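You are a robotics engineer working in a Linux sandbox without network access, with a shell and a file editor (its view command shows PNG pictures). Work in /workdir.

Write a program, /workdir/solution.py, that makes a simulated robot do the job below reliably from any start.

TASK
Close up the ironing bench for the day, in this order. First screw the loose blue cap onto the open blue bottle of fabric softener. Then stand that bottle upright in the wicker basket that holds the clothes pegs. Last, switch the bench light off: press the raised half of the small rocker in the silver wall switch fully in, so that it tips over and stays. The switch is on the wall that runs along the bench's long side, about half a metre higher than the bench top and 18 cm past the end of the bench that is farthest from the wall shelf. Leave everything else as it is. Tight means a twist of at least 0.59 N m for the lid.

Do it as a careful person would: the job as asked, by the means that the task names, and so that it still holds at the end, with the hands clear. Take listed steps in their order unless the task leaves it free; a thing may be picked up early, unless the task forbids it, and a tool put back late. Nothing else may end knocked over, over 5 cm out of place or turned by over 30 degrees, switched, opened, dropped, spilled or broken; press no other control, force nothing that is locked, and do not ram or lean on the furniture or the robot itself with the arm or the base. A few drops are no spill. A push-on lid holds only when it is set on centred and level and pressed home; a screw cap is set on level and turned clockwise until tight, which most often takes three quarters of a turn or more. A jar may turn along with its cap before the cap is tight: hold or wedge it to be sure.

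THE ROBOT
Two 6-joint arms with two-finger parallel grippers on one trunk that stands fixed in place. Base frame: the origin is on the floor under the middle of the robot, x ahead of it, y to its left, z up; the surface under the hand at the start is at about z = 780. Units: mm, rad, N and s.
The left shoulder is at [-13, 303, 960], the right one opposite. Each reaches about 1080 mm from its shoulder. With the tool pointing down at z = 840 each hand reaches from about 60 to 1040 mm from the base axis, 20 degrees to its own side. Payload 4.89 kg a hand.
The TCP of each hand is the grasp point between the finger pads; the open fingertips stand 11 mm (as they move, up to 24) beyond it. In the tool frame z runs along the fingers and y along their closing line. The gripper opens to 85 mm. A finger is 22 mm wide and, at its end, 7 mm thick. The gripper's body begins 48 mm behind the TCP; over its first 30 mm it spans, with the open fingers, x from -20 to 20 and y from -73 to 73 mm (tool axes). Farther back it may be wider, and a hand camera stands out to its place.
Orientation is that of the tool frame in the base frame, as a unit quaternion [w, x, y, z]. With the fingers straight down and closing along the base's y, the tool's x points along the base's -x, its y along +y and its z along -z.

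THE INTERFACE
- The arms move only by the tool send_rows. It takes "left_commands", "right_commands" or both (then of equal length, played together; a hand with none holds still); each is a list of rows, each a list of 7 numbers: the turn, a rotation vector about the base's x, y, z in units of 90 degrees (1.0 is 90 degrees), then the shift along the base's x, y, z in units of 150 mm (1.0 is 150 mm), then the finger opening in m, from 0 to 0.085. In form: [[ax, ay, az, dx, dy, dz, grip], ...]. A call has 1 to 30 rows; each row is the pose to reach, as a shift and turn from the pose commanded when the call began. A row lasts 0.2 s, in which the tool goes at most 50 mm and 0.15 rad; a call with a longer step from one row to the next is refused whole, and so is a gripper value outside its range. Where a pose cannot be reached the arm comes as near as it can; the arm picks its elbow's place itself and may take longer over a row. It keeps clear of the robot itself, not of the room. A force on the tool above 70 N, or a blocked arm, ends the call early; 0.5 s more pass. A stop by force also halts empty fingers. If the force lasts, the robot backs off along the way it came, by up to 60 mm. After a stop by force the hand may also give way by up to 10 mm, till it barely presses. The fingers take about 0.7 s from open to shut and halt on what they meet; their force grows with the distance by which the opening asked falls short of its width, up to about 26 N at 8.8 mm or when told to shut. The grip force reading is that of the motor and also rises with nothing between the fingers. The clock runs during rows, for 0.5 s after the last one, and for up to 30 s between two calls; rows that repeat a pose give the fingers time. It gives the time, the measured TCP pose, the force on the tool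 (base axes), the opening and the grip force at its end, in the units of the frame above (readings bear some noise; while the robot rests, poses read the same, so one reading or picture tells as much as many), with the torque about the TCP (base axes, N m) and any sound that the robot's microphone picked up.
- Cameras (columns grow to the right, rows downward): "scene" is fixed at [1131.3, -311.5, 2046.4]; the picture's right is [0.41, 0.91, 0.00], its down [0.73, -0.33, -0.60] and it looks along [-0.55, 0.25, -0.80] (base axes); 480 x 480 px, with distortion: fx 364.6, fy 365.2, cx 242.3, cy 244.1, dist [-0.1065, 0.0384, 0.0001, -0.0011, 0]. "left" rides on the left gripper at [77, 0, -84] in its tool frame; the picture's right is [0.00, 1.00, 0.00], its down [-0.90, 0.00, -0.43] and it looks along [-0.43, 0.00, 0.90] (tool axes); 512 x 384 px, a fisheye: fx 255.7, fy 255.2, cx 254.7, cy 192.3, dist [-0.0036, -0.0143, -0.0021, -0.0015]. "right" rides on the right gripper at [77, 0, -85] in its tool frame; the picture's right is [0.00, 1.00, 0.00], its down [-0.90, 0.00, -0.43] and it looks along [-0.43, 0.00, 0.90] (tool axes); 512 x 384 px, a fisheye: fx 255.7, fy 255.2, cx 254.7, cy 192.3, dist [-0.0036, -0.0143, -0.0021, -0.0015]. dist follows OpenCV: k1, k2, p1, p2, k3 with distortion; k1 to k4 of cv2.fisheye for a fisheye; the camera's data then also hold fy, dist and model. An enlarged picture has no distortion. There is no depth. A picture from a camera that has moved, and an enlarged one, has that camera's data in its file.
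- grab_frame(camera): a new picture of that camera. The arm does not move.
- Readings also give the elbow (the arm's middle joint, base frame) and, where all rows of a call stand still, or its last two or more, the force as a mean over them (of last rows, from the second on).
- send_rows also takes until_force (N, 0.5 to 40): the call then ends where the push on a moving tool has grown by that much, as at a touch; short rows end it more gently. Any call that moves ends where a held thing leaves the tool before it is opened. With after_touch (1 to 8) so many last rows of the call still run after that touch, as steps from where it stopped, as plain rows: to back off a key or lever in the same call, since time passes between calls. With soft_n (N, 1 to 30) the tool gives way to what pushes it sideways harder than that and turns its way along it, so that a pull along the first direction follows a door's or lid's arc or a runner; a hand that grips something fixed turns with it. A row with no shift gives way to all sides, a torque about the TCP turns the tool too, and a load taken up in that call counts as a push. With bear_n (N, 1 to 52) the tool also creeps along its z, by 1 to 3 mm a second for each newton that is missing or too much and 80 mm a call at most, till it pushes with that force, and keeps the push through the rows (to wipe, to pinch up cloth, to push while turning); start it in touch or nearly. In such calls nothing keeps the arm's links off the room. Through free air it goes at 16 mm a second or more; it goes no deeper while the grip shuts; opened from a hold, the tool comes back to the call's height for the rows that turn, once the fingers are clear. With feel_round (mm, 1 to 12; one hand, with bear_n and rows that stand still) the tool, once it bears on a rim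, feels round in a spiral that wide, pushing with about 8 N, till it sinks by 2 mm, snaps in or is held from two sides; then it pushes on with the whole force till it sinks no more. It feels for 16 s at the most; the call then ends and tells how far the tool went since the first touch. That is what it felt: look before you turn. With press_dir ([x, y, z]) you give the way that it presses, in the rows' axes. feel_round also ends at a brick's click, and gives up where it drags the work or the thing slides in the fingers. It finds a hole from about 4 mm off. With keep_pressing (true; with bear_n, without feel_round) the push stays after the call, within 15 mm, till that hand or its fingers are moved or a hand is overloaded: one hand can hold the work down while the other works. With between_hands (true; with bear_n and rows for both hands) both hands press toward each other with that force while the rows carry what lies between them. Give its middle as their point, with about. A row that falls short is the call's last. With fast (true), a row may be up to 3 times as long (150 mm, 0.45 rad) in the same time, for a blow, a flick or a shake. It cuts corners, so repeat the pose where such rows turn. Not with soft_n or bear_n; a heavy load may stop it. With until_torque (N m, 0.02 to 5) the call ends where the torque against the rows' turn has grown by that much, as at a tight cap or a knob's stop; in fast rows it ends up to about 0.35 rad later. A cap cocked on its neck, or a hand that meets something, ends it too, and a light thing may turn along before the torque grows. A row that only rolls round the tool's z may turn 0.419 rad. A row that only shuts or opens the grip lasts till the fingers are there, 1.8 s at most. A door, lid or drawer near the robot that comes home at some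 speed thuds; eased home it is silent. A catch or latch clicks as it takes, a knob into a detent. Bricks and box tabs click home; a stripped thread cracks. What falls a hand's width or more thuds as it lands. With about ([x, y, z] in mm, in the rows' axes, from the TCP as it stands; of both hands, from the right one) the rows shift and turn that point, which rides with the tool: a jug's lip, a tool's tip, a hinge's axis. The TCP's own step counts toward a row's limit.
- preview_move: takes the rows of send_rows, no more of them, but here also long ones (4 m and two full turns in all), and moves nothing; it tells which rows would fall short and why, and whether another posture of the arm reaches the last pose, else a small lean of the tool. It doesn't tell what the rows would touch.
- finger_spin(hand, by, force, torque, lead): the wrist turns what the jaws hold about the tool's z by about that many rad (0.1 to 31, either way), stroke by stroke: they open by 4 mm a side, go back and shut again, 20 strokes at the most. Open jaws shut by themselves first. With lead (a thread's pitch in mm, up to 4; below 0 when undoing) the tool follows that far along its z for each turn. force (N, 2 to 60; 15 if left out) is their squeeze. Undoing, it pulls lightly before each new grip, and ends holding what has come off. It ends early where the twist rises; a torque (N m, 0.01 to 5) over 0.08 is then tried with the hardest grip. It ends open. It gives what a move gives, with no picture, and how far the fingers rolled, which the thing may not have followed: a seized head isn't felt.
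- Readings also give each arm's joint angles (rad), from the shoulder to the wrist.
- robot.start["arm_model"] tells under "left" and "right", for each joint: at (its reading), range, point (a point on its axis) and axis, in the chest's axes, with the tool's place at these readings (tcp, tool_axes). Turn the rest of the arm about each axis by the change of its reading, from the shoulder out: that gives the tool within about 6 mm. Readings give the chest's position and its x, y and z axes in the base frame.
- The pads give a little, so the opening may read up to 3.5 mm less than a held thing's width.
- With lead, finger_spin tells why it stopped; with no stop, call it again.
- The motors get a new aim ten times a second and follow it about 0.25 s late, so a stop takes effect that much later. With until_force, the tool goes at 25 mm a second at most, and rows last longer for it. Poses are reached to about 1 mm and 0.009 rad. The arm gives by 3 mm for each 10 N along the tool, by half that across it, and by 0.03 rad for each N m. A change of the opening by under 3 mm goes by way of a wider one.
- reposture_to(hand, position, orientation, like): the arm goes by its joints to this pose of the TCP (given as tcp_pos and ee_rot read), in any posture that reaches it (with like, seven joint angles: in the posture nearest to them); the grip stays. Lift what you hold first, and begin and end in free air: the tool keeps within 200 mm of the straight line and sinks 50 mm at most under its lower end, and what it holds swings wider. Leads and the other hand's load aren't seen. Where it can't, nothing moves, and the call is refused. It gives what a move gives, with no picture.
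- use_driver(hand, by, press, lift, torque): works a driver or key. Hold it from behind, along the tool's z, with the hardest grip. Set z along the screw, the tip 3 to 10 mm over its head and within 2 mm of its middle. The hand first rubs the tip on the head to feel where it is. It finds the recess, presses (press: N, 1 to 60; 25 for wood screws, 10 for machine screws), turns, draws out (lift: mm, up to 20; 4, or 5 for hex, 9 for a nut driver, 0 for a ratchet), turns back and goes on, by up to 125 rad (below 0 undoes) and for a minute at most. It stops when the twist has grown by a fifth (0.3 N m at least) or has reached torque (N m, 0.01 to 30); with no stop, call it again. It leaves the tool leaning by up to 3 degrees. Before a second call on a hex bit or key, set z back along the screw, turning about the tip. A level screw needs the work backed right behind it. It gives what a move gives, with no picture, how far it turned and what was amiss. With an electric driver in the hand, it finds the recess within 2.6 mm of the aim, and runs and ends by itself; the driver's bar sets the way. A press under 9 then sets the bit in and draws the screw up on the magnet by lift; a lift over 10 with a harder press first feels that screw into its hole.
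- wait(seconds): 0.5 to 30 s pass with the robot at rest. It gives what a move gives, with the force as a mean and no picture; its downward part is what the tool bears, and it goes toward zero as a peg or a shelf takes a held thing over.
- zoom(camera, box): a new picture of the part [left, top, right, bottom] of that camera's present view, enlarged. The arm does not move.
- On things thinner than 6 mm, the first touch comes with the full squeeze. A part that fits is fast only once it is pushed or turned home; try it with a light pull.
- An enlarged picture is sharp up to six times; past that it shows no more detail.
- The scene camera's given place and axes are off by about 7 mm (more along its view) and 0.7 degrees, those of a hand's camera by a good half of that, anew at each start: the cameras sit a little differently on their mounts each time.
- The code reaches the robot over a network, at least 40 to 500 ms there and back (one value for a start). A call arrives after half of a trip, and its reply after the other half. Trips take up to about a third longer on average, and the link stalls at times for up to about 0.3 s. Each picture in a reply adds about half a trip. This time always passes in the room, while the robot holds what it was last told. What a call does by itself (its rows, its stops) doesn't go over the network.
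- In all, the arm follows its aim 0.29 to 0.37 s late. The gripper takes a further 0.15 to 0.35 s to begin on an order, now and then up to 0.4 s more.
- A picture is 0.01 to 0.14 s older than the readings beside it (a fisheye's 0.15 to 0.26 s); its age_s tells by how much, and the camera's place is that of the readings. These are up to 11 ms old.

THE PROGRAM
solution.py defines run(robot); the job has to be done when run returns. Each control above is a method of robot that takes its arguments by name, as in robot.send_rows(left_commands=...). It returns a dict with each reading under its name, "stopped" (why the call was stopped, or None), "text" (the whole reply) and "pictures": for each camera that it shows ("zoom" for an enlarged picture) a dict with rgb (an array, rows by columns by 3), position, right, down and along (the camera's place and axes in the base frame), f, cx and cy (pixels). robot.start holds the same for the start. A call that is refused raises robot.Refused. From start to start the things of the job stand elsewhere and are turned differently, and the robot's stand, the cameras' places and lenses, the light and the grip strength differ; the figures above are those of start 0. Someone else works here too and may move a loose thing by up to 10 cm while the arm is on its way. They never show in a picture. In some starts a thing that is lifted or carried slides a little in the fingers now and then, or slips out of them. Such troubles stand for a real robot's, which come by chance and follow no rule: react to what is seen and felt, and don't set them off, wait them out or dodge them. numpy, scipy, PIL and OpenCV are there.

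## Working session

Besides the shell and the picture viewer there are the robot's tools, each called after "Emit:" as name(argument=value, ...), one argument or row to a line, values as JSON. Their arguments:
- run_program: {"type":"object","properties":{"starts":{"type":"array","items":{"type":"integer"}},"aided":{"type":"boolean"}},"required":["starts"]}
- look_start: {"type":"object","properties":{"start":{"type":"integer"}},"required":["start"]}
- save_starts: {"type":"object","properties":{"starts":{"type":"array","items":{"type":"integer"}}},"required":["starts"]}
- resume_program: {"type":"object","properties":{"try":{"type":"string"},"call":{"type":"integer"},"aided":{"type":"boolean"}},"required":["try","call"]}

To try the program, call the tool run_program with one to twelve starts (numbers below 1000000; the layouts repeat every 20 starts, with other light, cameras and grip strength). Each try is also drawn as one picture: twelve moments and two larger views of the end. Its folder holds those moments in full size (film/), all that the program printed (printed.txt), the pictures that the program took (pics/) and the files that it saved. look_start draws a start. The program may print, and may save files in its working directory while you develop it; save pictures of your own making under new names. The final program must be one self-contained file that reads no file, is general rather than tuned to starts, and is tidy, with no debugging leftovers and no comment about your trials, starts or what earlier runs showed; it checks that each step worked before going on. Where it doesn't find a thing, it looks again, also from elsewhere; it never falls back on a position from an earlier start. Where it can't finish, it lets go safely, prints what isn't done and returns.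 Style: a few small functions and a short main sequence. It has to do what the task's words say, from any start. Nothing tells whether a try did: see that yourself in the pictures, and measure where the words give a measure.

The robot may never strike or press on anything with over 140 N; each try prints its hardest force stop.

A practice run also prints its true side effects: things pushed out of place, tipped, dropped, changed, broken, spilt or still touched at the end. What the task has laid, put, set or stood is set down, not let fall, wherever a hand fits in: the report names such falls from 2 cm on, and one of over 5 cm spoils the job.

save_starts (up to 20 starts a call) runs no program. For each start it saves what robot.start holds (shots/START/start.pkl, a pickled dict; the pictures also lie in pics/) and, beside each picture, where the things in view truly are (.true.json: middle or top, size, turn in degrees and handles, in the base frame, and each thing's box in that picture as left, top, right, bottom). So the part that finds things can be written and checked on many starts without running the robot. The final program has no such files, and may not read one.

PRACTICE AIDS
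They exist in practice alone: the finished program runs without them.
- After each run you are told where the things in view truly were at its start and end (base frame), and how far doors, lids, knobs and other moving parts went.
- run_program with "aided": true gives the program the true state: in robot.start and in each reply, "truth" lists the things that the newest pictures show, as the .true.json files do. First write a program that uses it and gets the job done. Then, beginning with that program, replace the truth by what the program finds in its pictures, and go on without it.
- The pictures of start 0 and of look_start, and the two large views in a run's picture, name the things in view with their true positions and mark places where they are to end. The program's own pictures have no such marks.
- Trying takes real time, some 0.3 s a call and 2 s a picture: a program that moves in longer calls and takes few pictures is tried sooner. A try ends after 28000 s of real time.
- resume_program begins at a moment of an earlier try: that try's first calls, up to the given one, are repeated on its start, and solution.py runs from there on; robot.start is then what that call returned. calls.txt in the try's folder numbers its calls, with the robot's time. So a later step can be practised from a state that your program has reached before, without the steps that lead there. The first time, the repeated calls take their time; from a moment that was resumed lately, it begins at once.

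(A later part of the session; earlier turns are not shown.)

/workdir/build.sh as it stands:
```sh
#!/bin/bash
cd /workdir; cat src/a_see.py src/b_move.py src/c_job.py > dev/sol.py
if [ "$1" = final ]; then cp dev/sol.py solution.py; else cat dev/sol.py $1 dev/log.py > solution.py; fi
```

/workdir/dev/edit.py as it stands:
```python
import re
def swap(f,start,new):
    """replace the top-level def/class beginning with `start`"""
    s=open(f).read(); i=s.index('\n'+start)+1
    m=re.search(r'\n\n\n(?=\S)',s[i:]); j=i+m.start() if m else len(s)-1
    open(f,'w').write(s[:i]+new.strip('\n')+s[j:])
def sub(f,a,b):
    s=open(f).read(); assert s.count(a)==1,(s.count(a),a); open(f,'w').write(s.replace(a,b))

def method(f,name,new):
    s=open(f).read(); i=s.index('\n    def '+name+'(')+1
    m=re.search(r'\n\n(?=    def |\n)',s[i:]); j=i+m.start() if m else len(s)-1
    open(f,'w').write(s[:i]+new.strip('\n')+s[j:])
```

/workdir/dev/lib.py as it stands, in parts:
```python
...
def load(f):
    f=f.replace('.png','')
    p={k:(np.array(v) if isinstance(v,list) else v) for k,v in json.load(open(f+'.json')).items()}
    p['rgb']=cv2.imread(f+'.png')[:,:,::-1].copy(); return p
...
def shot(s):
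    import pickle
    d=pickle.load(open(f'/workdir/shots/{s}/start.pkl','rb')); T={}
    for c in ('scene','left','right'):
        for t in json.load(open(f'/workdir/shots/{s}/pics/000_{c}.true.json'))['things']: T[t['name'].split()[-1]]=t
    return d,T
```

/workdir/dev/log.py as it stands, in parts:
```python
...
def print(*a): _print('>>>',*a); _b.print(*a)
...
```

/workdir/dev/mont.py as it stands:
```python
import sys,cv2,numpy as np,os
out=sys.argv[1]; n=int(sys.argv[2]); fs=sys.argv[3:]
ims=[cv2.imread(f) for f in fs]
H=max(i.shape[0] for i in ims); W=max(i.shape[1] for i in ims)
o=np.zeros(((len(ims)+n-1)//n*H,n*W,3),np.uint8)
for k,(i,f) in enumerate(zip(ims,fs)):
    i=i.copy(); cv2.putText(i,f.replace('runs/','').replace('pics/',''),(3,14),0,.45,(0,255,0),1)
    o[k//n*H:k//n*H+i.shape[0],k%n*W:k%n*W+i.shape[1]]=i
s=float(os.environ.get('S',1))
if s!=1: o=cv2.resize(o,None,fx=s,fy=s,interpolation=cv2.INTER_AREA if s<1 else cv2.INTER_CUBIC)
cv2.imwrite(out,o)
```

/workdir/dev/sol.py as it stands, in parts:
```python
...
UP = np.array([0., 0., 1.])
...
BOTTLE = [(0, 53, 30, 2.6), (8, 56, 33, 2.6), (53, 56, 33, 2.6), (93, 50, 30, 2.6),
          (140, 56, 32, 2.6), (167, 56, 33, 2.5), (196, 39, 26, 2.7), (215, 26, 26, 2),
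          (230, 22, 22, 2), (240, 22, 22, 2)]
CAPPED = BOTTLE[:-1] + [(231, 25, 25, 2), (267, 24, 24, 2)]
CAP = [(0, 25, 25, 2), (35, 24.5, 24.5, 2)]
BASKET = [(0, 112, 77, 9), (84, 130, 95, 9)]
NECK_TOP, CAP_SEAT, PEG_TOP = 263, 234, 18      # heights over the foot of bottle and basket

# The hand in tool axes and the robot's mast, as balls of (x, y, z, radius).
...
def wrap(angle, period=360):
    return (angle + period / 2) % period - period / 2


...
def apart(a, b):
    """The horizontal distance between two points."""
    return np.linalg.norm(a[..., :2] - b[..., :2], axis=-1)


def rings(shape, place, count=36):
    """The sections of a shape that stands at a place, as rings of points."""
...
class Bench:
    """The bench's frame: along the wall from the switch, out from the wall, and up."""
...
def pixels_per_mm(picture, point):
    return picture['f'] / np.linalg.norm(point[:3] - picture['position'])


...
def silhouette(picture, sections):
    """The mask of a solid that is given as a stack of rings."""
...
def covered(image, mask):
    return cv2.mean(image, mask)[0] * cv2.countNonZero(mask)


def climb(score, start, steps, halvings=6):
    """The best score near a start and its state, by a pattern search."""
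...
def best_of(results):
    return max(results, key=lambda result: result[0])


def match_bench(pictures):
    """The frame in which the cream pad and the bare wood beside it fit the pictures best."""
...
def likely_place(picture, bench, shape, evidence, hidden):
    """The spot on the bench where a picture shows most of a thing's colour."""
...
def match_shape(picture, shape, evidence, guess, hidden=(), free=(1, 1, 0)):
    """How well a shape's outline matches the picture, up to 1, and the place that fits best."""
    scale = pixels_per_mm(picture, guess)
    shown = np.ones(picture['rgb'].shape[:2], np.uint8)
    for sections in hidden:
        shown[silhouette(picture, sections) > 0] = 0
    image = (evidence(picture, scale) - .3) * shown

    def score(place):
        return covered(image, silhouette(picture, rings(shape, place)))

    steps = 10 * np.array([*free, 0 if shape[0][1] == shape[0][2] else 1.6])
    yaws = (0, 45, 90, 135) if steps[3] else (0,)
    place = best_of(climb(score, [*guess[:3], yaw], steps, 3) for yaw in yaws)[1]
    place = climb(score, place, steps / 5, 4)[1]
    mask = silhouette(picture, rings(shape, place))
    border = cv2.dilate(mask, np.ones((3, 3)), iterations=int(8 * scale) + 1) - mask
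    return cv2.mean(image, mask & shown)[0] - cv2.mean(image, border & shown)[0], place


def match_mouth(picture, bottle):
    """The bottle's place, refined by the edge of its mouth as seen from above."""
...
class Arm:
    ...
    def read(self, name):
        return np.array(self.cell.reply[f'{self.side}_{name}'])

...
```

```bash
cd /workdir; sed -n '/cap is tight/,/stands in the basket/p' runs/024_start73/log.txt | cut -c1-200 | tail -42
```

```text
       match_shape 0.70 [ 986.6 -275.9  787.    45.4] 0.1s
66 136.1 stand_in_basket>carry>look_from_near>travel>move r [606.0, -285.3, 1089.4] F [-0.2, 0.0, 0.4] T [0.01, 0.0, -0.01] w 84.7 0.0 q6 -1
67 stand_in_basket>carry>look_from_near>close_up>zoom zoom {'camera': 'right', 'box': [104, 0, 399, 243]}
       match_shape 0.63 [ 684.1 -267.5  787.   -24. ] 0.1s
69 139.0 stand_in_basket>carry>look_from_near>travel>move r [619.6, -270.1, 1088.3] F [0.1, 0.0, 0.0] T [0.0, 0.01, -0.02] w 84.7 0.0 q6 -1
70 stand_in_basket>carry>look_from_near>close_up>zoom zoom {'camera': 'right', 'box': [105, 0, 403, 244]}
       match_shape 0.62 [ 684.8 -266.5  787.   156.6] 0.1s
72 142.1 stand_in_basket>carry>pick_up>take>travel>move r [631.3, -268.5, 1078.0] F [0.3, 0.1, -1.2] T [-0.04, 0.01, 0.01] w 84.7 0.0 q6 -1
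73 146.7 stand_in_basket>carry>pick_up>take>move r [684.4, -266.8, 1025.2] F [-0.2, -0.6, -0.8] T [-0.03, 0.04, -0.01] w 84.7 0.0 q6 -1
74 149.0 stand_in_basket>carry>pick_up>take>grip r [684.9, -266.7, 1025.4] F [-0.7, 0.6, -0.3] T [0.03, 0.05, -0.02] w 49.7 41.2 q6 -1
75 stand_in_basket>carry>pick_up>load_depth>close_up>zoom zoom {'camera': 'right', 'box': [151, 157, 357, 377]}
       match_shape 0.82 [ 684.9 -266.7  773.2  158.2] 0.0s
76 stand_in_basket>carry>glide>lift>slide>load_depth>close_up>zoom zoom {'camera': 'right', 'box': [151, 157, 357, 377]}
       match_shape 0.82 [ 684.9 -266.7  773.2  157.4] 0.0s
       slide 0.00 0.1s
77 151.7 stand_in_basket>carry>glide>lift>move r [685.4, -266.4, 1033.3] F [0.7, -0.1, -6.6] T [0.02, -0.03, -0.03] w 49.7 41.5 q6 -1
78 stand_in_basket>carry>glide>lift>slide>load_depth>close_up>zoom zoom {'camera': 'right', 'box': [151, 157, 357, 377]}
       match_shape 0.81 [ 685.4 -266.4  780.5  157. ] 0.0s
       slide 0.50 0.1s
79 156.7 stand_in_basket>carry>glide>move r [757.5, -269.5, 1032.7] F [0.1, -0.4, -7.7] T [0.07, -0.09, -0.02] w 49.7 41.3 q6 -5
80 stand_in_basket>carry>cross_rim>lift>slide>load_depth>close_up>zoom zoom {'camera': 'right', 'box': [149, 158, 360, 377]}
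       match_shape 0.82 [ 757.5 -269.5  780.   160.6] 0.0s
       slide 0.50 0.1s
81 159.9 stand_in_basket>carry>cross_rim>lift>move r [757.3, -269.3, 1150.5] F [-0.2, -0.1, -7.2] T [-0.02, -0.01, 0.0] w 49.7 40.9 q6 -5
82 stand_in_basket>carry>cross_rim>lift>slide>load_depth>close_up>zoom zoom {'camera': 'right', 'box': [149, 158, 360, 377]}
       match_shape 0.84 [ 757.3 -269.3  898.    41.2] 0.0s
       slide 0.25 0.1s
83 164.4 stand_in_basket>carry>cross_rim>move r [986.8, -276.3, 1149.2] F [-0.7, 0.4, -7.1] T [-0.01, -0.01, -0.01] w 49.7 40.8 q6 -15
84 stand_in_basket>carry>slide>load_depth>close_up>zoom zoom {'camera': 'right', 'box': [145, 161, 364, 372]}
       match_shape 0.85 [ 986.8 -276.3  896.7   53.6] 0.0s
       slide 0.25 0.1s
85 170.5 stand_in_basket>carry>set_down>move r [986.5, -277.6, 1048.6] F [0.8, 0.2, -5.7] T [0.04, -0.05, 0.01] w 49.7 40.3 q6 -15
86 172.2 stand_in_basket>carry>set_down>move r [986.8, -276.4, 1043.6] F [0.3, -0.7, -4.4] T [-0.02, -0.01, 0.01] w 49.7 40.7 q6 -15 stopped in row 5 (right hand): the force on the tool changed by as 
87 173.7 stand_in_basket>carry>set_down>move r [986.5, -276.0, 1043.5] F [-0.5, -0.6, -3.2] T [-0.01, -0.05, -0.03] w 49.7 41.3 q6 -15 stopped in row 3 (right hand): the force on the tool changed by a
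88 175.9 stand_in_basket>carry>set_down>grip r [986.5, -275.9, 1043.4] F [0.2, 0.8, 0.3] T [-0.02, -0.04, 0.0] w 85.3 0.2 q6 -15
89 178.5 stand_in_basket>carry>move r [929.0, -293.0, 1103.2] F [0.0, -0.2, -0.7] T [0.02, 0.02, -0.01] w 85.3 0.0 q6 -17
90 stand_in_basket>close_up>zoom zoom {'camera': 'right', 'box': [100, 0, 407, 247]}
       match_shape 0.66 [1000.6 -273.4  805.   -21.6] 0.1s
92 182.4 stand_in_basket>sight_basket>travel>move r [791.6, -306.4, 1190.4] F [-0.6, 0.0, 0.4] T [-0.01, -0.01, -0.01] w 85.3 0.1 q6 -10
93 stand_in_basket>sight_basket>close_up>zoom zoom {'camera': 'right', 'box': [151, 116, 352, 299]}
       match_shape 0.66 [ 984.6 -275.4  787.    48. ] 0.1s
>>> The bottle stands in the basket.
```

```bash
cd /workdir; sed -n 1,72p runs/024_start79/log.txt | grep -v "lift\|slide\|set_down" | cut -c1-170; echo ......; sed -n 108,175p runs/024_start79/log.txt | grep -v "lift\|slide\|set_down"| cut -c1-150;  echo ......; tail -24 runs/024_start79/log.txt | cut -c1-220
```

```text
       match_bench 0.26 <<run_path>.Bench object at 0x7ff01a81a810> 1.4s
2 3.5 survey>outlooks>park>park>travel>move r [512.9, -282.1, 1189.5] F [0.3, 0.5, 0.2] T [0.01, -0.01, -0.03] w 84.9 0.1 q6 1
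4 5.8 survey>outlooks>park>park>travel>move l [293.3, 373.1, 1385.7] F [0.7, 0.2, -0.3] T [0.04, 0.0, -0.02] w 85.1 0.1 q6 -23
5 survey>frame grab_frame {'camera': 'scene'}
6 survey>zoom zoom {'camera': 'scene', 'box': [87, 343, 180, 432]}
       match_shape 0.64 [917.2 141.4 787.  146. ] 0.1s
7 survey>zoom zoom {'camera': 'scene', 'box': [171, 300, 299, 427]}
       match_shape 0.69 [706.4 380.4 787.   80. ] 0.1s
8 survey>zoom zoom {'camera': 'scene', 'box': [139, 368, 190, 419]}
       match_shape 0.74 [884.7 153.1 787.    0. ] 0.0s
10 21.8 ready_bottle>carry>look_from_near>travel>move l [872.5, 148.9, 1110.4] F [0.9, 0.5, 0.5] T [0.01, 0.0, -0.04] w 85.1 0.1 q6 0
11 ready_bottle>carry>look_from_near>close_up>zoom zoom {'camera': 'left', 'box': [122, 0, 385, 231]}
       match_shape 0.65 [909.2 192.9 787.  143.8] 0.1s
13 33.0 ready_bottle>carry>look_from_near>travel>move l [864.1, 197.5, 1109.8] F [0.3, -0.1, 0.1] T [0.0, -0.02, -0.02] w 85.1 0.0 q6 0
14 ready_bottle>carry>look_from_near>close_up>zoom zoom {'camera': 'left', 'box': [124, 0, 384, 234]}
       match_shape 0.69 [908.7 191.4 787.  -34.2] 0.1s
16 44.5 ready_bottle>carry>pick_up>take>travel>move l [870.9, 195.5, 1096.8] F [0.8, -0.1, 0.1] T [-0.02, 0.01, 0.01] w 85.1 0.0 q6 0
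17 49.1 ready_bottle>carry>pick_up>take>move l [909.1, 191.1, 1031.2] F [0.5, -0.2, -1.3] T [0.04, 0.01, 0.04] w 85.1 0.1 q6 0
18 51.7 ready_bottle>carry>pick_up>take>grip l [909.0, 190.7, 1031.6] F [0.1, -1.4, 0.4] T [0.02, 0.02, -0.01] w 44.8 36.6 q6 0
19 ready_bottle>carry>pick_up>load_depth>close_up>zoom zoom {'camera': 'left', 'box': [144, 143, 361, 336]}
       match_shape 0.83 [909.  190.7 788.8 142.4] 0.0s
       match_shape 0.83 [909.  190.7 788.8 142.4] 0.0s
       match_shape 0.83 [908.6 191.2 796.3 142.6] 0.0s
23 56.8 ready_bottle>carry>glide>move l [908.7, 191.2, 1039.0] F [0.9, -0.9, -5.9] T [0.01, 0.02, 0.0] w 44.8 36.9 q6 0
       match_shape 0.83 [908.7 191.2 796.  142.8] 0.0s
       match_shape 0.85 [909.  192.2 913.8 139.8] 0.0s
27 64.7 ready_bottle>carry>cross_rim>move l [703.7, 60.4, 1157.4] F [-0.3, 0.5, -6.2] T [-0.04, 0.01, -0.01] w 44.8 36.5 q6 65
       match_shape 0.82 [703.7  60.4 914.9 183. ] 0.0s
33 80.0 ready_bottle>carry>move l [671.5, 32.9, 1098.8] F [-0.3, 0.0, 0.1] T [-0.02, 0.01, -0.03] w 85.1 0.1 q6 69
35 86.7 ready_bottle>measure_neck>travel>move l [678.8, -12.5, 1115.4] F [-0.2, 0.1, 1.1] T [-0.02, -0.01, 0.0] w 85.1 0.0 q6 -84
36 ready_bottle>measure_neck>sight_neck>close_up>zoom zoom {'camera': 'left', 'box': [175, 5, 331, 154]}
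       match_shape 0.85 [714.2  70.  780.    9.2] 0.1s
       match_mouth 0.84171337 [712.3  69.5 780.    9.2] 0.0s
38 94.0 ready_bottle>measure_neck>travel>move l [735.3, 143.6, 1115.1] F [0.5, 0.6, 0.1] T [0.01, 0.03, -0.01] w 85.1 0.0 q6 84
39 ready_bottle>measure_neck>sight_neck>close_up>zoom zoom {'camera': 'left', 'box': [175, 5, 331, 154]}
       match_shape 0.83 [705.5  56.  780.    8.8] 0.1s
       match_mouth 0.80239844 [708.1  58.  780.    8.8] 0.0s
41 98.0 fetch_cap>look_from_near>travel>move l [895.6, 230.5, 905.2] F [1.1, 0.4, 0.4] T [-0.02, 0.01, 0.0] w 85.1 0.0 q6 85
42 fetch_cap>look_from_near>close_up>zoom zoom {'camera': 'left', 'box': [150, 0, 354, 177]}
       match_shape 0.00 [954.7 273.1 787.    0. ] 0.0s
44 104.3 fetch_cap>look_from_near>survey>outlooks>park>park>travel>move l [292.3, 374.1, 1385.8] F [0.0, -0.1, 1.1] T [0.03, 0.0, 0.03] w 85.1 0.1 q6 -23
45 fetch_cap>look_from_near>survey>frame grab_frame {'camera': 'scene'}
46 fetch_cap>look_from_near>survey>zoom zoom {'camera': 'scene', 'box': [99, 273, 181, 360]}
       match_shape 0.67 [719.6  54.6 780.  190. ] 0.1s
47 fetch_cap>look_from_near>survey>zoom zoom {'camera': 'scene', 'box': [171, 300, 299, 427]}
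       match_shape 0.69 [706.4 380.4 787.   80. ] 0.1s
48 fetch_cap>look_from_near>survey>zoom zoom {'camera': 'scene', 'box': [98, 354, 149, 405]}
       match_shape 0.81 [913.   62.5 780.    0. ] 0.0s
50 115.1 fetch_cap>look_from_near>plan_grasp>carry>look_from_near>travel>move l [900.8, 82.7, 896.3] F [-0.3, -1.1, 1.2] T [-0.02, -0.01, 0.0] w 85.1 0.0 q6 -48
51 fetch_cap>look_from_near>plan_grasp>carry>look_from_near>close_up>zoom zoom {'camera': 'left', 'box': [165, 85, 347, 246]}
       match_shape 0.86 [903.   65.5 780.    0. ] 0.0s
53 120.5 fetch_cap>look_from_near>plan_grasp>carry>pick_up>take>travel>move l [892.3, 82.4, 882.0] F [-0.2, -0.5, -0.5] T [0.01, 0.0, 0.02] w 85.1 0.1 q6 -48
54 125.1 fetch_cap>look_from_near>plan_grasp>carry>pick_up>take>move l [902.6, 66.1, 809.3] F [0.6, -0.7, -0.3] T [-0.05, 0.0, 0.02] w 85.1 0.0 q6 -47
55 127.5 fetch_cap>look_from_near>plan_grasp>carry>pick_up>take>grip l [902.6, 66.0, 809.4] F [-0.2, -0.8, -0.6] T [0.03, 0.03, 0.02] w 49.1 36.0 q6 -47
56 fetch_cap>look_from_near>plan_grasp>carry>pick_up>load_depth>close_up>zoom zoom {'camera': 'left', 'box': [135, 144, 371, 353]}
       match_shape 0.83 [902.6  66.  787.1   0. ] 0.0s
......
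88 199.6 clear_hands>let_go>grip l [905.4, 423.5, 816.7] F [0.8, -0.6, 0.7] T [-0.01, -0.01, -0.02] w 84.6 0.1 q6 60
89 202.2 clear_hands>let_go>move l [905.8, 423.3, 896.4] F [-1.0, -0.3, -0.8] T [-0.04, -0.03, 0.02] w 85.1 0.1 q6 60
90 204.0 clear_hands>let_go>grip r [583.8, 31.4, 1005.8] F [-0.8, 0.3, -0.4] T [-0.01, 0.03, 0.01] w 84.9 0.1 q6 15
91 206.9 clear_hands>let_go>move r [473.2, 11.9, 1070.8] F [0.1, -1.0, 0.1] T [-0.02, -0.04, -0.01] w 84.9 0.1 q6 19
93 210.9 clear_hands>park>park>travel>move r [512.7, -282.3, 1189.1] F [0.0, 0.0, -0.3] T [0.0, -0.01, 0.0] w 84.9 0.1 q6 1
95 216.7 clear_hands>park>park>travel>move l [293.3, 371.9, 1386.2] F [0.2, 0.0, -0.4] T [0.02, -0.01, 0.0] w 85.1 0.0 q6 -23
96 survey>frame grab_frame {'camera': 'scene'}
97 survey>zoom zoom {'camera': 'scene', 'box': [99, 273, 181, 360]}
       match_shape 0.67 [719.6  54.6 780.  190. ] 0.1s
98 survey>zoom zoom {'camera': 'scene', 'box': [171, 300, 299, 427]}
       match_shape 0.69 [706.4 380.4 787.   80. ] 0.1s
99 survey>zoom zoom {'camera': 'scene', 'box': [192, 401, 243, 456]}
       match_shape 0.89 [917.6 420.8 787.    0. ] 0.0s
101 223.8 ready_bottle>measure_neck>travel>move l [694.6, -17.7, 1115.2] F [-0.1, 0.3, 0.0] T [-0.03, 0.02, -0.01] w 85.1 0.1 q6 -84
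102 ready_bottle>measure_neck>sight_neck>close_up>zoom zoom {'camera': 'left', 'box': [176, 5, 332, 154]}
       match_shape 0.85 [710.9  64.4 780.  189.6] 0.1s
       match_mouth 0.77041566 [710.6  63.1 780.  189.6] 0.0s
104 231.2 ready_bottle>measure_neck>travel>move l [735.8, 136.5, 1114.5] F [0.8, -0.3, 0.2] T [-0.01, 0.02, -0.04] w 84.7 0.0 q6 83
105 ready_bottle>measure_neck>sight_neck>close_up>zoom zoom {'camera': 'left', 'box': [176, 3, 333, 153]}
       match_shape 0.83 [708.1  62.1 780.    9. ] 0.1s
       match_mouth 0.8581777 [709.7  63.5 780.    9. ] 0.0s
107 235.8 fetch_cap>look_from_near>travel>move l [869.1, 480.5, 905.8] F [-0.3, -0.6, -0.7] T [-0.02, -0.02, 0.02] w 84.7 0.1 q6 115
108 fetch_cap>look_from_near>close_up>zoom zoom {'camera': 'left', 'box': [150, 0, 355, 178]}
       match_shape 0.90 [906.6 425.6 787.    0. ] 0.0s
110 238.5 fetch_cap>pick_up>take>travel>move l [906.4, 425.4, 891.3] F [-1.0, -0.4, 0.5] T [0.0, 0.01, -0.03] w 84.9 0.1 q6 119
111 243.1 fetch_cap>pick_up>take>move l [906.7, 425.1, 815.3] F [0.1, 0.0, 0.0] T [0.0, 0.0, 0.0] w 84.9 0.2 q6 119
112 245.4 fetch_cap>pick_up>take>grip l [906.7, 425.2, 815.5] F [0.1, 0.5, 0.2] T [0.01, 0.01, 0.04] w 49.4 35.8 q6 119
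113 fetch_cap>pick_up>load_depth>close_up>zoom zoom {'camera': 'left', 'box': [138, 148, 374, 369]}
       match_shape 0.86 [906.7 425.2 797.8   0. ] 0.0s
114 248.3 fetch_cap>move l [906.8, 425.1, 875.5] F [0.9, 0.6, -0.8] T [0.04, -0.03, 0.01] w 49.4 35.8 q6 119
116 252.4 hold_bottle>travel>move l [734.5, 136.3, 1114.8] F [0.0, -0.3, -0.2] T [-0.01, -0.04, -0.03] w 49.4 36.3 q6 84
118 256.3 hold_bottle>travel>move r [574.5, 42.1, 1005.8] F [-0.6, 0.1, -0.4] T [0.01, 0.0, 0.01] w 84.9 0.0 q6 17
119 hold_bottle>sight_neck>close_up>zoom zoom {'camera': 'left', 'box': [176, 4, 332, 153]}
       match_shape 0.84 [708.9  62.3 780.    8.8] 0.1s
       match_mouth 0.8593842 [710.4  63.5 780.    8.8] 0.0s
120 260.8 hold_bottle>move r [626.0, 50.7, 975.5] F [-0.2, -1.0, 0.1] T [0.01, 0.0, 0.03] w 84.9 0.2 q6 15
121 hold_bottle>sight_neck>close_up>zoom zoom {'camera': 'left', 'box': [176, 4, 332, 154]}
       match_shape 0.85 [708.4  62.  780.  188.2] 0.1s
       match_mouth 0.8608656 [710.4  63.4 780.  188.2] 0.0s
122 265.8 hold_bottle>move r [685.1, 59.6, 940.4] F [0.1, -0.1, 0.6] T [-0.02, 0.02, 0.0] w 84.9 0.1 q6 13
123 268.1 hold_bottle>grip r [685.4, 59.6, 940.6] F [-1.1, -1.2, 0.0] T [0.01, 0.02, 0.01] w 64.9 36.6 q6 13
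124 hold_bottle>sight_neck>close_up>zoom zoom {'camera': 'left', 'box': [176, 4, 332, 154]}
       match_shape 0.85 [710.2  62.4 780.  189. ] 0.1s
       match_mouth 0.86711156 [710.6  63.7 780.  189. ] 0.0s
       match_shape 0.86 [ 734.5  136.5 1097.4    0. ] 0.0s
126 272.8 seat_cap>move l [710.3, 63.2, 1093.7] F [0.1, -0.1, 0.5] T [0.03, -0.02, 0.0] w 49.4 35.5 q6 160
127 276.2 seat_cap>move l [709.9, 63.0, 1042.0] F [-0.3, -0.7, 0.6] T [-0.1, 0.03, -0.01] w 49.4 36.2 q6 160 stopped in row 2 (left hand): the force o
128 283.2 tighten>move l [709.8, 63.8, 1039.5] F [-5.1, 0.4, 4.5] T [0.06, -0.06, 0.02] w 49.4 36.5 q6 -61
129 285.2 tighten>move l [710.3, 63.5, 1039.2] F [-0.6, 1.3, 0.7] T [-0.08, -0.11, -0.58] w 49.4 35.9 q6 -93 stopped in row 6 (left hand): the torque 
130 286.6 tighten l [710.3, 63.5, 1039.1] F [-1.2, -0.2, -0.3] T [-0.21, -0.13, -0.24] w 49.4 36.1 q6 -93
131 288.2 tighten l [711.1, 63.0, 1039.3] F [-0.8, -0.3, 0.3] T [-0.07, -0.35, 0.34] w 49.4 36.5 q6 -94
132 289.6 tighten l [711.2, 62.9, 1039.3] F [-0.8, -0.7, -0.7] T [-0.11, -0.38, 0.59] w 49.4 36.2 q6 -95
133 290.9 tighten l [711.3, 63.1, 1039.3] F [0.1, -1.1, -0.3] T [-0.16, -0.37, 0.61] w 49.4 36.2 q6 -97
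134 292.4 tighten l [711.1, 63.4, 1039.2] F [-0.6, -2.0, -0.6] T [-0.27, -0.27, 0.69] w 49.4 35.7 q6 -98
135 293.8 tighten l [711.3, 63.1, 1039.2] F [-1.4, -1.4, 0.1] T [-0.16, -0.34, 0.73] w 49.4 36.2 q6 -100
136 295.1 tighten l [711.4, 63.1, 1039.4] F [-0.6, -1.5, 0.2] T [-0.12, -0.33, 0.8] w 49.4 36.3 q6 -101
137 296.5 tighten l [711.5, 62.8, 1039.4] F [-1.5, -2.0, 0.3] T [-0.12, -0.34, 0.79] w 49.4 35.2 q6 -102
138 297.9 tighten l [711.4, 63.5, 1039.5] F [-1.0, -1.1, -0.6] T [-0.19, -0.39, 0.78] w 49.4 35.9 q6 -104
139 299.2 tighten l [710.9, 62.9, 1039.5] F [1.3, -0.5, -0.6] T [-0.14, -0.19, 0.97] w 49.4 35.4 q6 -105
>>> The cap is tight: 0.97 N m.
140 301.6 clear_hands>let_go>grip l [710.7, 63.1, 1039.5] F [-0.6, -0.6, 0.0] T [0.0, -0.01, 0.02] w 85.4 0.0 q6 -106
141 304.1 clear_hands>let_go>move l [709.2, 63.9, 1119.9] F [0.0, 0.2, -0.2] T [-0.03, 0.03, -0.01] w 85.4 0.0 q6 -106
142 306.3 clear_hands>let_go>grip r [685.8, 59.5, 940.6] F [0.4, -0.4, 0.2] T [0.01, -0.02, 0.03] w 85.3 0.0 q6 14
143 309.3 clear_hands>let_go>move r [574.7, 42.3, 1005.2] F [-0.2, 0.6, 0.5] T [0.0, -0.01, -0.02] w 85.3 0.0 q6 17
......
       match_shape 0.57 [692.4 386.7 787.   81. ] 0.1s
>>> The bottle stands in the basket.
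184 382.7 clear_hands>park>park>travel>move l [291.9, 371.4, 1386.2] F [-0.2, 0.7, 0.3] T [0.02, -0.01, -0.01] w 84.7 0.1 q6 -23
185 switch_light_off>light_is_off>frame grab_frame {'camera': 'scene'}
186 386.0 switch_light_off>grip l [291.7, 371.9, 1386.3] F [0.2, 1.2, 0.9] T [-0.02, -0.01, -0.03] w 0.0 30.0 q6 -23
188 392.9 switch_light_off>sight_switch>travel>move l [154.1, 506.0, 1375.8] F [-0.8, -0.2, 0.1] T [0.0, 0.0, 0.0] w 0.0 29.7 q6 113
189 switch_light_off>sight_switch>close_up>zoom zoom {'camera': 'left', 'box': [24, 94, 201, 308]}
       match_switch 319.71 -1 [ 183.8  662.3 1350.5] 1.7s
191 398.1 switch_light_off>press>travel>move l [189.3, 602.7, 1340.8] F [-0.2, 0.5, -0.4] T [0.0, -0.03, 0.01] w 0.0 30.0 q6 59
192 402.8 switch_light_off>press>move l [188.8, 640.4, 1340.7] F [-0.1, -2.5, 0.0] T [-0.02, 0.03, 0.04] w 0.0 29.8 q6 50 stopped in row 19 (left hand): the force on the tool changed by as much as was asked; the commande
193 404.9 switch_light_off>press>move l [188.8, 603.7, 1341.0] F [0.7, 0.1, 0.0] T [-0.01, 0.0, 0.01] w 0.0 29.6 q6 58
195 411.2 switch_light_off>park>park>travel>move l [291.9, 374.3, 1386.7] F [0.7, -0.5, -0.1] T [0.01, -0.03, -0.05] w 0.0 29.7 q6 -24
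196 switch_light_off>light_is_off>frame grab_frame {'camera': 'scene'}
198 418.1 switch_light_off>press>travel>move l [189.0, 603.4, 1336.9] F [0.4, 0.1, 0.6] T [0.0, 0.02, 0.04] w 0.0 29.4 q6 58
199 422.9 switch_light_off>press>move l [188.8, 641.2, 1337.0] F [0.8, -5.6, -0.8] T [-0.05, -0.05, 0.01] w 0.0 30.4 q6 48 stopped in row 20 (left hand): the force on the tool changed by as much as was asked; the command
200 425.0 switch_light_off>press>move l [188.5, 603.3, 1336.0] F [0.3, 0.3, 0.6] T [0.03, 0.01, -0.03] w 0.0 29.8 q6 58
202 431.2 switch_light_off>park>park>travel>move l [292.4, 374.8, 1386.2] F [-0.5, -0.1, 0.2] T [0.01, -0.02, 0.0] w 0.0 30.0 q6 -24
203 switch_light_off>light_is_off>frame grab_frame {'camera': 'scene'}
205 438.9 switch_light_off>press>travel>move l [192.6, 602.8, 1374.4] F [0.0, -0.1, -0.5] T [0.03, 0.0, -0.02] w 0.0 30.3 q6 84
206 443.7 switch_light_off>press>move l [192.2, 642.9, 1374.7] F [0.7, -3.9, -0.2] T [-0.05, -0.02, 0.06] w 0.0 29.9 q6 72 heard: click stopped in row 20 (left hand): the force on the tool changed by as much as was asked
207 445.9 switch_light_off>press>move l [192.1, 603.6, 1376.3] F [0.4, 0.1, 0.3] T [0.0, 0.0, -0.03] w 0.0 29.8 q6 84
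209 453.0 switch_light_off>park>park>travel>move l [292.4, 373.8, 1386.7] F [0.5, -0.2, 0.6] T [0.0, 0.04, 0.0] w 0.0 30.3 q6 -23
210 switch_light_off>light_is_off>frame grab_frame {'camera': 'scene'}
>>> The light is off.
```

```bash
cd /workdir; ls runs/024_start79/pics/*.png | head -12 | tr '\n' ' '; python dev/mont.py /tmp/m.png 3 runs/024_start79/pics/006_scene.png runs/024_start79/pics/007_zoom.png $(ls runs/024_start79/pics/*zoom.png | tail -1)
```

```text
runs/024_start79/pics/000_left.png runs/024_start79/pics/000_right.png runs/024_start79/pics/000_scene.png runs/024_start79/pics/006_scene.png runs/024_start79/pics/007_zoom.png runs/024_start79/pics/008_zoom.png runs/024_start79/pics/009_zoom.png runs/024_start79/pics/014_zoom.png runs/024_start79/pics/018_zoom.png runs/024_start79/pics/025_zoom.png runs/024_start79/pics/026_zoom.png runs/024_start79/pics/029_zoom.png 
```

View /tmp/m.png

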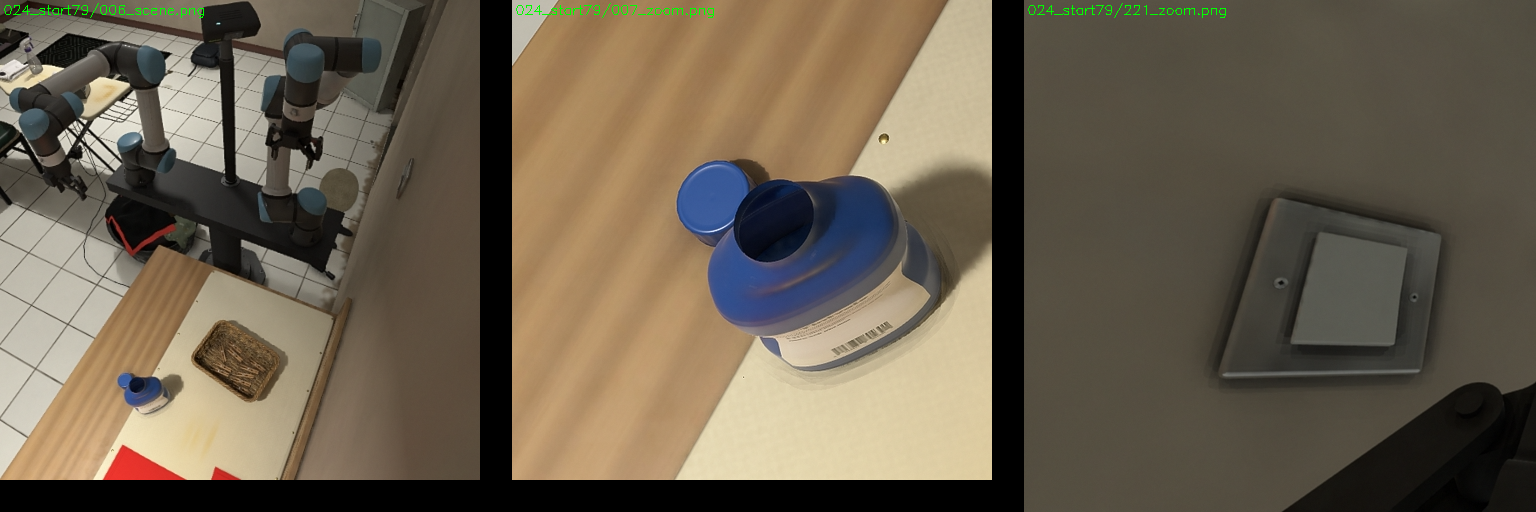

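```bash
cd /workdir/dev; cat > t10.py <<'EOF'
from t5 import *
import glob,re,pickle,os
np.set_printoptions(precision=1)
def ms(picture, shape, evidence, guess, w, hidden=(), free=(1, 1, 0)):
    scale = pixels_per_mm(picture, guess)
    image = (evidence(picture, scale) - .3)
    neg=np.minimum(image,0)*w; rest=image-neg
    def score(place):
        R=rings(shape, place)
        return covered(rest, silhouette(picture, R))+covered(neg, silhouette(picture, R[4:]))
    steps = 10 * np.array([*free, 1.6])
    place = best_of(climb(score, [*guess[:3], yaw], steps, 3) for yaw in (0, 45, 90, 135))[1]
    return climb(score, place, steps / 5, 4)[1]
if not os.path.exists('benches.pkl'):
    B={}
    for run in sorted(glob.glob('../runs/01[6-9]_start*')+glob.glob('../runs/02*_start*')):
        s=int(run.split('start')[1]); L=open(run+'/log.txt').read()
        if "survey>zoom zoom {'camera': 'scene'" in L:
            b=match_bench([load(f'{run}/pics/000_{c}.png') for c in('scene','left','right')])[1]; B[s]=(run,b.origin,b.angle)
    pickle.dump(B,open('benches.pkl','wb'))
B=pickle.load(open('benches.pkl','rb'))
if __name__=='__main__':
  E=[]
  for s,(run,o,a) in B.items():
    b=Bench(o,a); p=load(sorted(glob.glob(run+'/pics/*_scene.png'))[1]); z=load(sorted(glob.glob(run+'/pics/*_zoom.png'))[0])
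    T=shot(s%20)[1]['softener']; g=likely_place(p,b,BOTTLE,blueness,[])
    r=[ms(z,BOTTLE,blueness,g,w) for w in (0,.5,.8,1)]
    e=[(apart(x,np.array(T['centre'])),abs(wrap(x[3]-T['yaw'],180))) for x in r]; E.append(e)
    if np.max(e,0)[0]>24 or np.max(e,0)[1]>20: print(s,np.array(e).T.round().tolist())
  E=np.array(E); print(len(E),E.mean(0).T,E.max(0).T)
EOF
time python t10.py
```

```text
Traceback (most recent call last):
  File "/workdir/dev/t10.py", line 17, in <module>
    s=int(run.split('start')[1]); L=open(run+'/log.txt').read()
                                    ~~~~^^^^^^^^^^^^^^^^
FileNotFoundError: [Errno 2] No such file or directory: '../runs/019_start25/log.txt'

real	0m0.525s
user	0m0.482s
sys	0m0.096s
```

```bash
cd /workdir/dev; sed -i "s#for run in sorted(glob.glob('../runs/01\[6-9\]_start\*')+glob.glob('../runs/02\*_start\*')):#for run in sorted(f[:-8] for f in glob.glob('../runs/0*_start*/log.txt')):#" t10.py; time python t10.py
```

```text
49 [[28.0, 28.0, 28.0, 28.0], [2.0, 1.0, 1.0, 1.0]]
52 [[51.0, 48.0, 45.0, 14.0], [15.0, 19.0, 25.0, 4.0]]
62 [[36.0, 36.0, 36.0, 35.0], [6.0, 4.0, 4.0, 3.0]]
65 [[41.0, 41.0, 41.0, 16.0], [5.0, 6.0, 6.0, 6.0]]
67 [[24.0, 24.0, 25.0, 26.0], [9.0, 5.0, 1.0, 1.0]]
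72 [[36.0, 35.0, 34.0, 34.0], [7.0, 5.0, 5.0, 5.0]]
69 [[24.0, 24.0, 24.0, 23.0], [1.0, 1.0, 1.0, 1.0]]
74 [[25.0, 25.0, 25.0, 24.0], [1.0, 1.0, 1.0, 0.0]]
75 [[50.0, 50.0, 51.0, 51.0], [1.0, 3.0, 5.0, 7.0]]
79 [[48.0, 42.0, 40.0, 40.0], [5.0, 4.0, 7.0, 6.0]]
22 [[23.3 23.  22.7 20.2]
 [ 4.8  4.1  4.1  2.7]] [[50.5 50.3 50.7 51.3]
 [14.6 19.  24.8  7. ]]
real	0m46.415s
user	0m41.176s
sys	0m6.431s
```

```bash
cd /workdir/dev; ls ../runs | wc -l; cat > t11.py <<'EOF'
from t10 import *
ims=[]
for s in (52,65,75,79,62,72):
    run,o,a=B[s]
    b=Bench(o,a); p=load(sorted(glob.glob(run+'/pics/*_scene.png'))[1]); z=load(sorted(glob.glob(run+'/pics/*_zoom.png'))[0])
    g=likely_place(p,b,BOTTLE,blueness,[]); im=z['rgb'][:,:,::-1].copy()
    for w,c in (0,(0,0,255)),(1,(0,255,0)):
        cv2.drawContours(im,cv2.findContours(silhouette(z,rings(BOTTLE,ms(z,BOTTLE,blueness,g,w))),0,1)[0],-1,c,2)
    ims.append(cv2.resize(im,(330,330)))
cv2.imwrite('/tmp/m.png',np.vstack([np.hstack(ims[:3]),np.hstack(ims[3:])]))
EOF
python t11.py
```

```text
121
```

View /tmp/m.png

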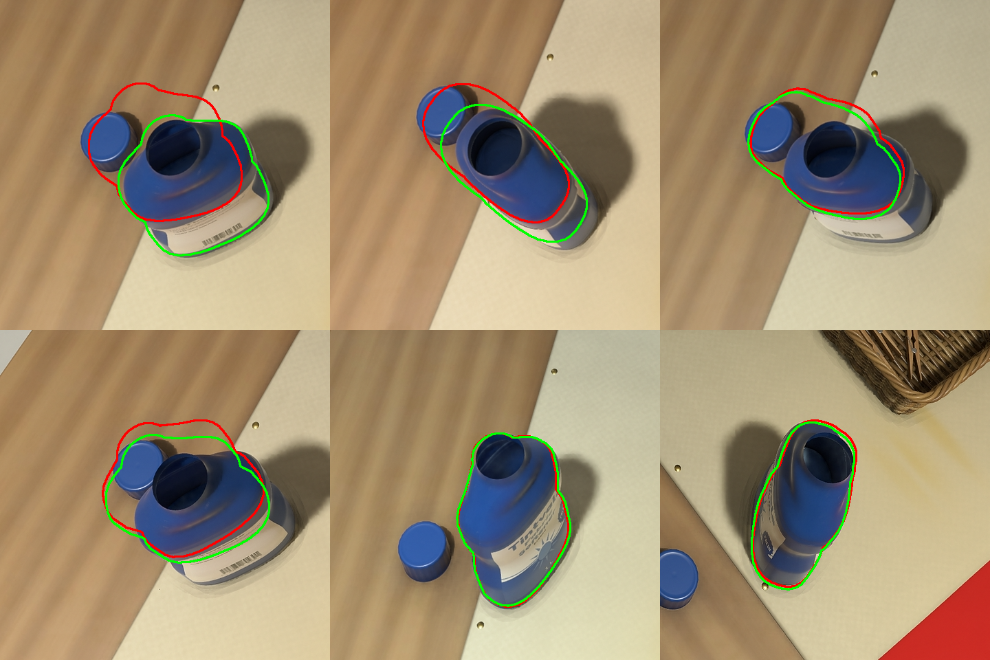

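```bash
cd /workdir/dev; cat > t12.py <<'EOF'
from t10 import *
def ms2(picture, shape, evidence, guess, k, l, free=(1, 1, 0)):
    scale = pixels_per_mm(picture, guess)
    image = (evidence(picture, scale) - .3)
    neg=np.minimum(image,0); rest=image-neg*(1-l); neg=neg*k
    def score(place):
        R=rings(shape, place)
        return covered(rest, silhouette(picture, R))+covered(neg, silhouette(picture, R[4:]))
    steps = 10 * np.array([*free, 1.6])
    place = best_of(climb(score, [*guess[:3], yaw], steps, 3) for yaw in (0, 45, 90, 135))[1]
    return climb(score, place, steps / 5, 4)[1]
V=[(0,1),(2,0),(3,0),(2,.5),(3,1),(5,1)]
def zooms(run):
    L=open(run+'/log.txt').read().split('\n'); F=sorted(glob.glob(run+'/pics/*_zoom.png')); Z=[i for i,l in enumerate(L) if ' zoom {' in l]
    for i,f in zip(Z,F):
        m=next((l for l in L[i+1:i+6] if 'match_' in l),'')
        if 'match_shape' in m: yield L[i],f,np.array(re.search(r'\[(.*)\]',m)[1].split(),float)
if __name__=='__main__':
  E=[];N=[];H=[]
  for s,(run,o,a) in B.items():
    b=Bench(o,a); p=load(sorted(glob.glob(run+'/pics/*_scene.png'))[1]); z=load(sorted(glob.glob(run+'/pics/*_zoom.png'))[0])
    T=shot(s%20)[1]['softener']; g=likely_place(p,b,BOTTLE,blueness,[])
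    err=lambda x:(apart(x,np.array(T['centre'])),abs(wrap(x[3]-T['yaw'],180)))
    E.append([err(ms2(z,BOTTLE,blueness,g,*v)) for v in V])
    if s in(52,65,75,79): print(s,np.array(E[-1]).T.round().tolist())
    for l,f,pl in zooms(run):
        if 'carry>look_from_near' in l and 'fetch' not in l:
            N.append([err(ms2(load(f),BOTTLE if 'ready' in l else CAPPED,blueness,pl+[8,8,0,0],*v)) for v in V]); break
  for X in E,N:
    X=np.array(X); print(len(X)); print(X.mean(0).T); print(X.max(0).T)
EOF
time python t12.py
```

```text
52 [[51.0, 14.0, 14.0, 14.0, 14.0, 14.0], [15.0, 2.0, 2.0, 2.0, 2.0, 2.0]]
65 [[41.0, 13.0, 12.0, 16.0, 16.0, 11.0], [5.0, 3.0, 4.0, 1.0, 1.0, 5.0]]
75 [[50.0, 22.0, 22.0, 22.0, 22.0, 21.0], [1.0, 3.0, 2.0, 4.0, 3.0, 3.0]]
79 [[48.0, 18.0, 18.0, 22.0, 18.0, 18.0], [5.0, 5.0, 3.0, 17.0, 5.0, 5.0]]
22
[[23.3 17.8 17.7 18.2 18.  17.7]
 [ 4.8  2.9  3.   4.   4.2  4.3]]
[[50.5 35.4 35.4 35.4 35.6 35.3]
 [14.6  7.  11.8 16.6 16.4 16.4]]
22
[[5.7 5.6 5.8 5.9 6.5 6.7]
 [3.3 2.9 3.7 3.3 5.7 6. ]]
[[16.4 15.3 15.1 17.  17.  16.9]
 [12.6  9.6 12.4 10.2 37.8 41.4]]
real	0m28.145s
user	0m27.784s
sys	0m0.455s
```

```bash
cd /workdir; cp dev/sol.py dev/sol_old.py; cat > /tmp/e5.py <<'EOF'
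import sys; sys.path[:0]=['/workdir/dev']
from edit import *
f='/workdir/src/a_see.py'
sub(f,'''    image = (evidence(picture, scale) - .3) * shown

    def score(place):
        return covered(image, silhouette(picture, rings(shape, place)))
''','''    image = (evidence(picture, scale) - .3) * shown
    for_it, against_it = image.clip(0, 1), 2 * image.clip(-1, 0)
    unlabelled = [section for section in shape if section[0] >= LABEL_TOP] or shape

    def score(place):
        return (covered(for_it, silhouette(picture, rings(shape, place)))
                + covered(against_it, silhouette(picture, rings(unlabelled, place))))
''')
sub(f,'''NECK_TOP, CAP_SEAT, PEG_TOP = 263, 234, 18      # heights over the foot of bottle and basket
''','''NECK_TOP, CAP_SEAT, LABEL_TOP = 263, 234, 140   # heights over the bottle's foot
PEG_TOP = 18                                    # height over the basket's foot
''')
EOF
python /tmp/e5.py; ./build.sh; cd dev; cat > t13.py <<'EOF'
from t12 import *
import sol_old, collections
D=collections.defaultdict(list)
for run in sorted(f[:-8] for f in glob.glob('../runs/02[24]_start*/log.txt')):
    s=int(run.split('start')[1]); T=shot(s%20)[1]; ref=None
    if s==60: continue
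    for l,f,pl in zooms(run):
        w=l.split()[1]; p=load(f)
        if 'sight_basket' in w and 'survey' not in w:
            r=[m(p,BASKET,wickerness,pl+[8,8,0,0]) for m in (sol_old.match_shape,match_shape)]
            D['basket'].append([apart(x[1],np.array(T['basket']['centre'])) for x in r]+[x[0] for x in r])
        elif 'load_depth' in w:
            sh=CAP if 'fetch' in w or 'seat' in w else BOTTLE if 'ready' in w else CAPPED
            r=[m(p,sh,blueness,pl+[0,0,5,0],free=UP) for m in (sol_old.match_shape,match_shape)]
            d=r[1][1][2]-r[0][1][2]
            if 'pick_up' in w: ref=d
            D['hand%d'%len(sh)].append([d,d-ref]+[x[0] for x in r])
        elif 'sight_neck' in w:
            r=[m(p,BOTTLE,blueness,pl+[3,3,0,0]) for m in (sol_old.match_shape,match_shape)]
            mo=match_mouth(p,r[0][1])[1]
            D['neck'].append([apart(x[1],mo) for x in r]+[abs(wrap(r[0][1][3]-r[1][1][3],180))]+[x[0] for x in r])
np.set_printoptions(precision=2)
for k,X in D.items(): X=np.array(X); print(k,len(X),X.mean(0),X.min(0),X.max(0))
EOF
time python t13.py
```

```text
neck 115 [1.65 1.62 0.5  0.86 0.86] [0.   0.   0.   0.68 0.68] [5.03 5.03 7.   0.93 0.93]
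hand10 76 [-0.8  -0.01  0.77  0.75] [-2.5  -1.25  0.56  0.52] [0.   0.75 0.9  0.88]
hand2 65 [-0.38  0.04  0.81  0.81] [-2.  -0.5  0.6  0.6] [0.   1.   0.91 0.92]
basket 44 [5.27 5.14 0.55 0.55] [1.04 1.04 0.34 0.31] [13.86 14.97  0.85  0.85]
hand11 134 [-2.3  -0.    0.69  0.67] [-17.5  -4.5   0.4   0.4] [ 0.   14.25  0.82  0.81]
real	1m12.567s
user	1m8.665s
sys	0m2.227s
```

```bash
cd /workdir/dev; cat > t14.py <<'EOF'
from t12 import *
import sol_old
ims=[]
for run in sorted(f[:-8] for f in glob.glob('../runs/02[24]_start*/log.txt')):
    s=int(run.split('start')[1]); o=[]; L=open(run+'/log.txt').read().split('\n')
    for l,f,pl in zooms(run):
        w=l.split()[1]
        if 'load_depth' in w and 'stand_in' in w:
            p=load(f); i=L.index(l); tcp=next(np.array(eval(re.search(r' [lr] (\[.*?\])',x)[1])) for x in L[i::-1] if ' F [' in x)
            r=[m(p,CAPPED,blueness,tcp-238*UP,free=UP) for m in (sol_old.match_shape,match_shape)]
            o.append([tcp[2]-x[1][2] for x in r]+[100*r[1][0]])
            if len(o)==1 or len(o)==6: 
                im=p['rgb'][:,:,::-1].copy()
                for x,c in zip(r,((0,0,255),(0,255,0))): cv2.drawContours(im,cv2.findContours(silhouette(p,rings(CAPPED,x[1])),0,1)[0],-1,c,2)
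                ims.append((r[1][0],cv2.resize(im,(300,300))))
    if o: print(s,*[' '.join('%.0f'%v for v in row)+' |' for row in np.array(o).T])
ims=[i for _,i in sorted(ims,key=lambda x:x[0])]
cv2.imwrite('/tmp/m.png',np.hstack(ims[:3]+ims[-1:]))
EOF
time python t14.py
```

```text
49 238 238 238 238 238 238 | 238 238 238 238 238 241 | 77 78 76 71 73 60 |
52 242 242 242 241 242 241 | 242 242 242 242 242 241 | 67 69 69 72 74 71 |
61 238 238 238 238 238 238 | 238 238 238 238 238 238 | 76 75 75 75 79 73 |
62 234 234 234 234 233 233 | 248 248 248 247 246 233 | 59 59 59 59 57 50 |
63 240 240 238 240 240 240 | 240 240 238 240 240 240 | 62 61 64 64 65 68 |
64 237 237 237 238 238 238 | 240 240 240 240 240 240 | 64 65 64 66 64 62 |
65 245 245 245 246 245 245 | 245 245 245 246 246 245 | 65 65 69 65 66 63 |
66 242 242 242 250 249 249 249 249 | 246 246 242 250 249 249 249 249 | 63 64 72 69 74 73 71 72 |
67 239 239 239 239 239 239 | 240 239 239 240 240 239 | 72 73 72 70 72 65 |
70 244 244 244 244 244 244 | 244 244 244 244 244 244 | 73 73 73 77 77 80 |
72 237 237 237 237 236 236 | 237 237 237 237 237 237 | 67 66 67 64 68 66 |
60 244 244 244 244 244 244 | 244 244 244 244 244 244 | 65 65 65 63 66 64 |
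68 243 243 243 243 244 244 | 243 243 243 244 244 244 | 77 77 78 79 80 82 |
69 240 240 240 240 240 241 | 240 240 240 240 240 241 | 76 77 77 73 72 67 |
71 236 236 236 236 236 236 | 236 236 236 236 236 236 | 60 60 61 60 64 67 |
72 236 236 236 237 237 237 | 237 237 237 238 237 237 | 67 67 67 75 73 69 |
73 248 248 248 248 248 248 | 248 248 248 248 248 248 | 75 75 75 71 65 63 |
74 230 230 230 230 230 240 | 243 243 243 243 243 243 | 64 64 66 65 63 62 |
75 240 240 240 240 240 240 | 240 240 241 240 240 240 | 61 62 62 62 58 59 |
76 243 243 244 244 244 244 | 244 244 244 244 244 244 | 72 72 70 70 72 76 |
77 240 240 240 240 240 241 | 257 258 258 258 258 258 | 41 40 40 40 40 40 |
79 231 231 232 231 231 230 | 232 231 232 231 231 231 | 63 65 65 65 63 55 |
80 243 243 243 243 243 243 | 243 243 244 243 244 243 | 66 65 65 62 63 60 |
real	0m21.352s
user	0m20.661s
sys	0m0.652s
```

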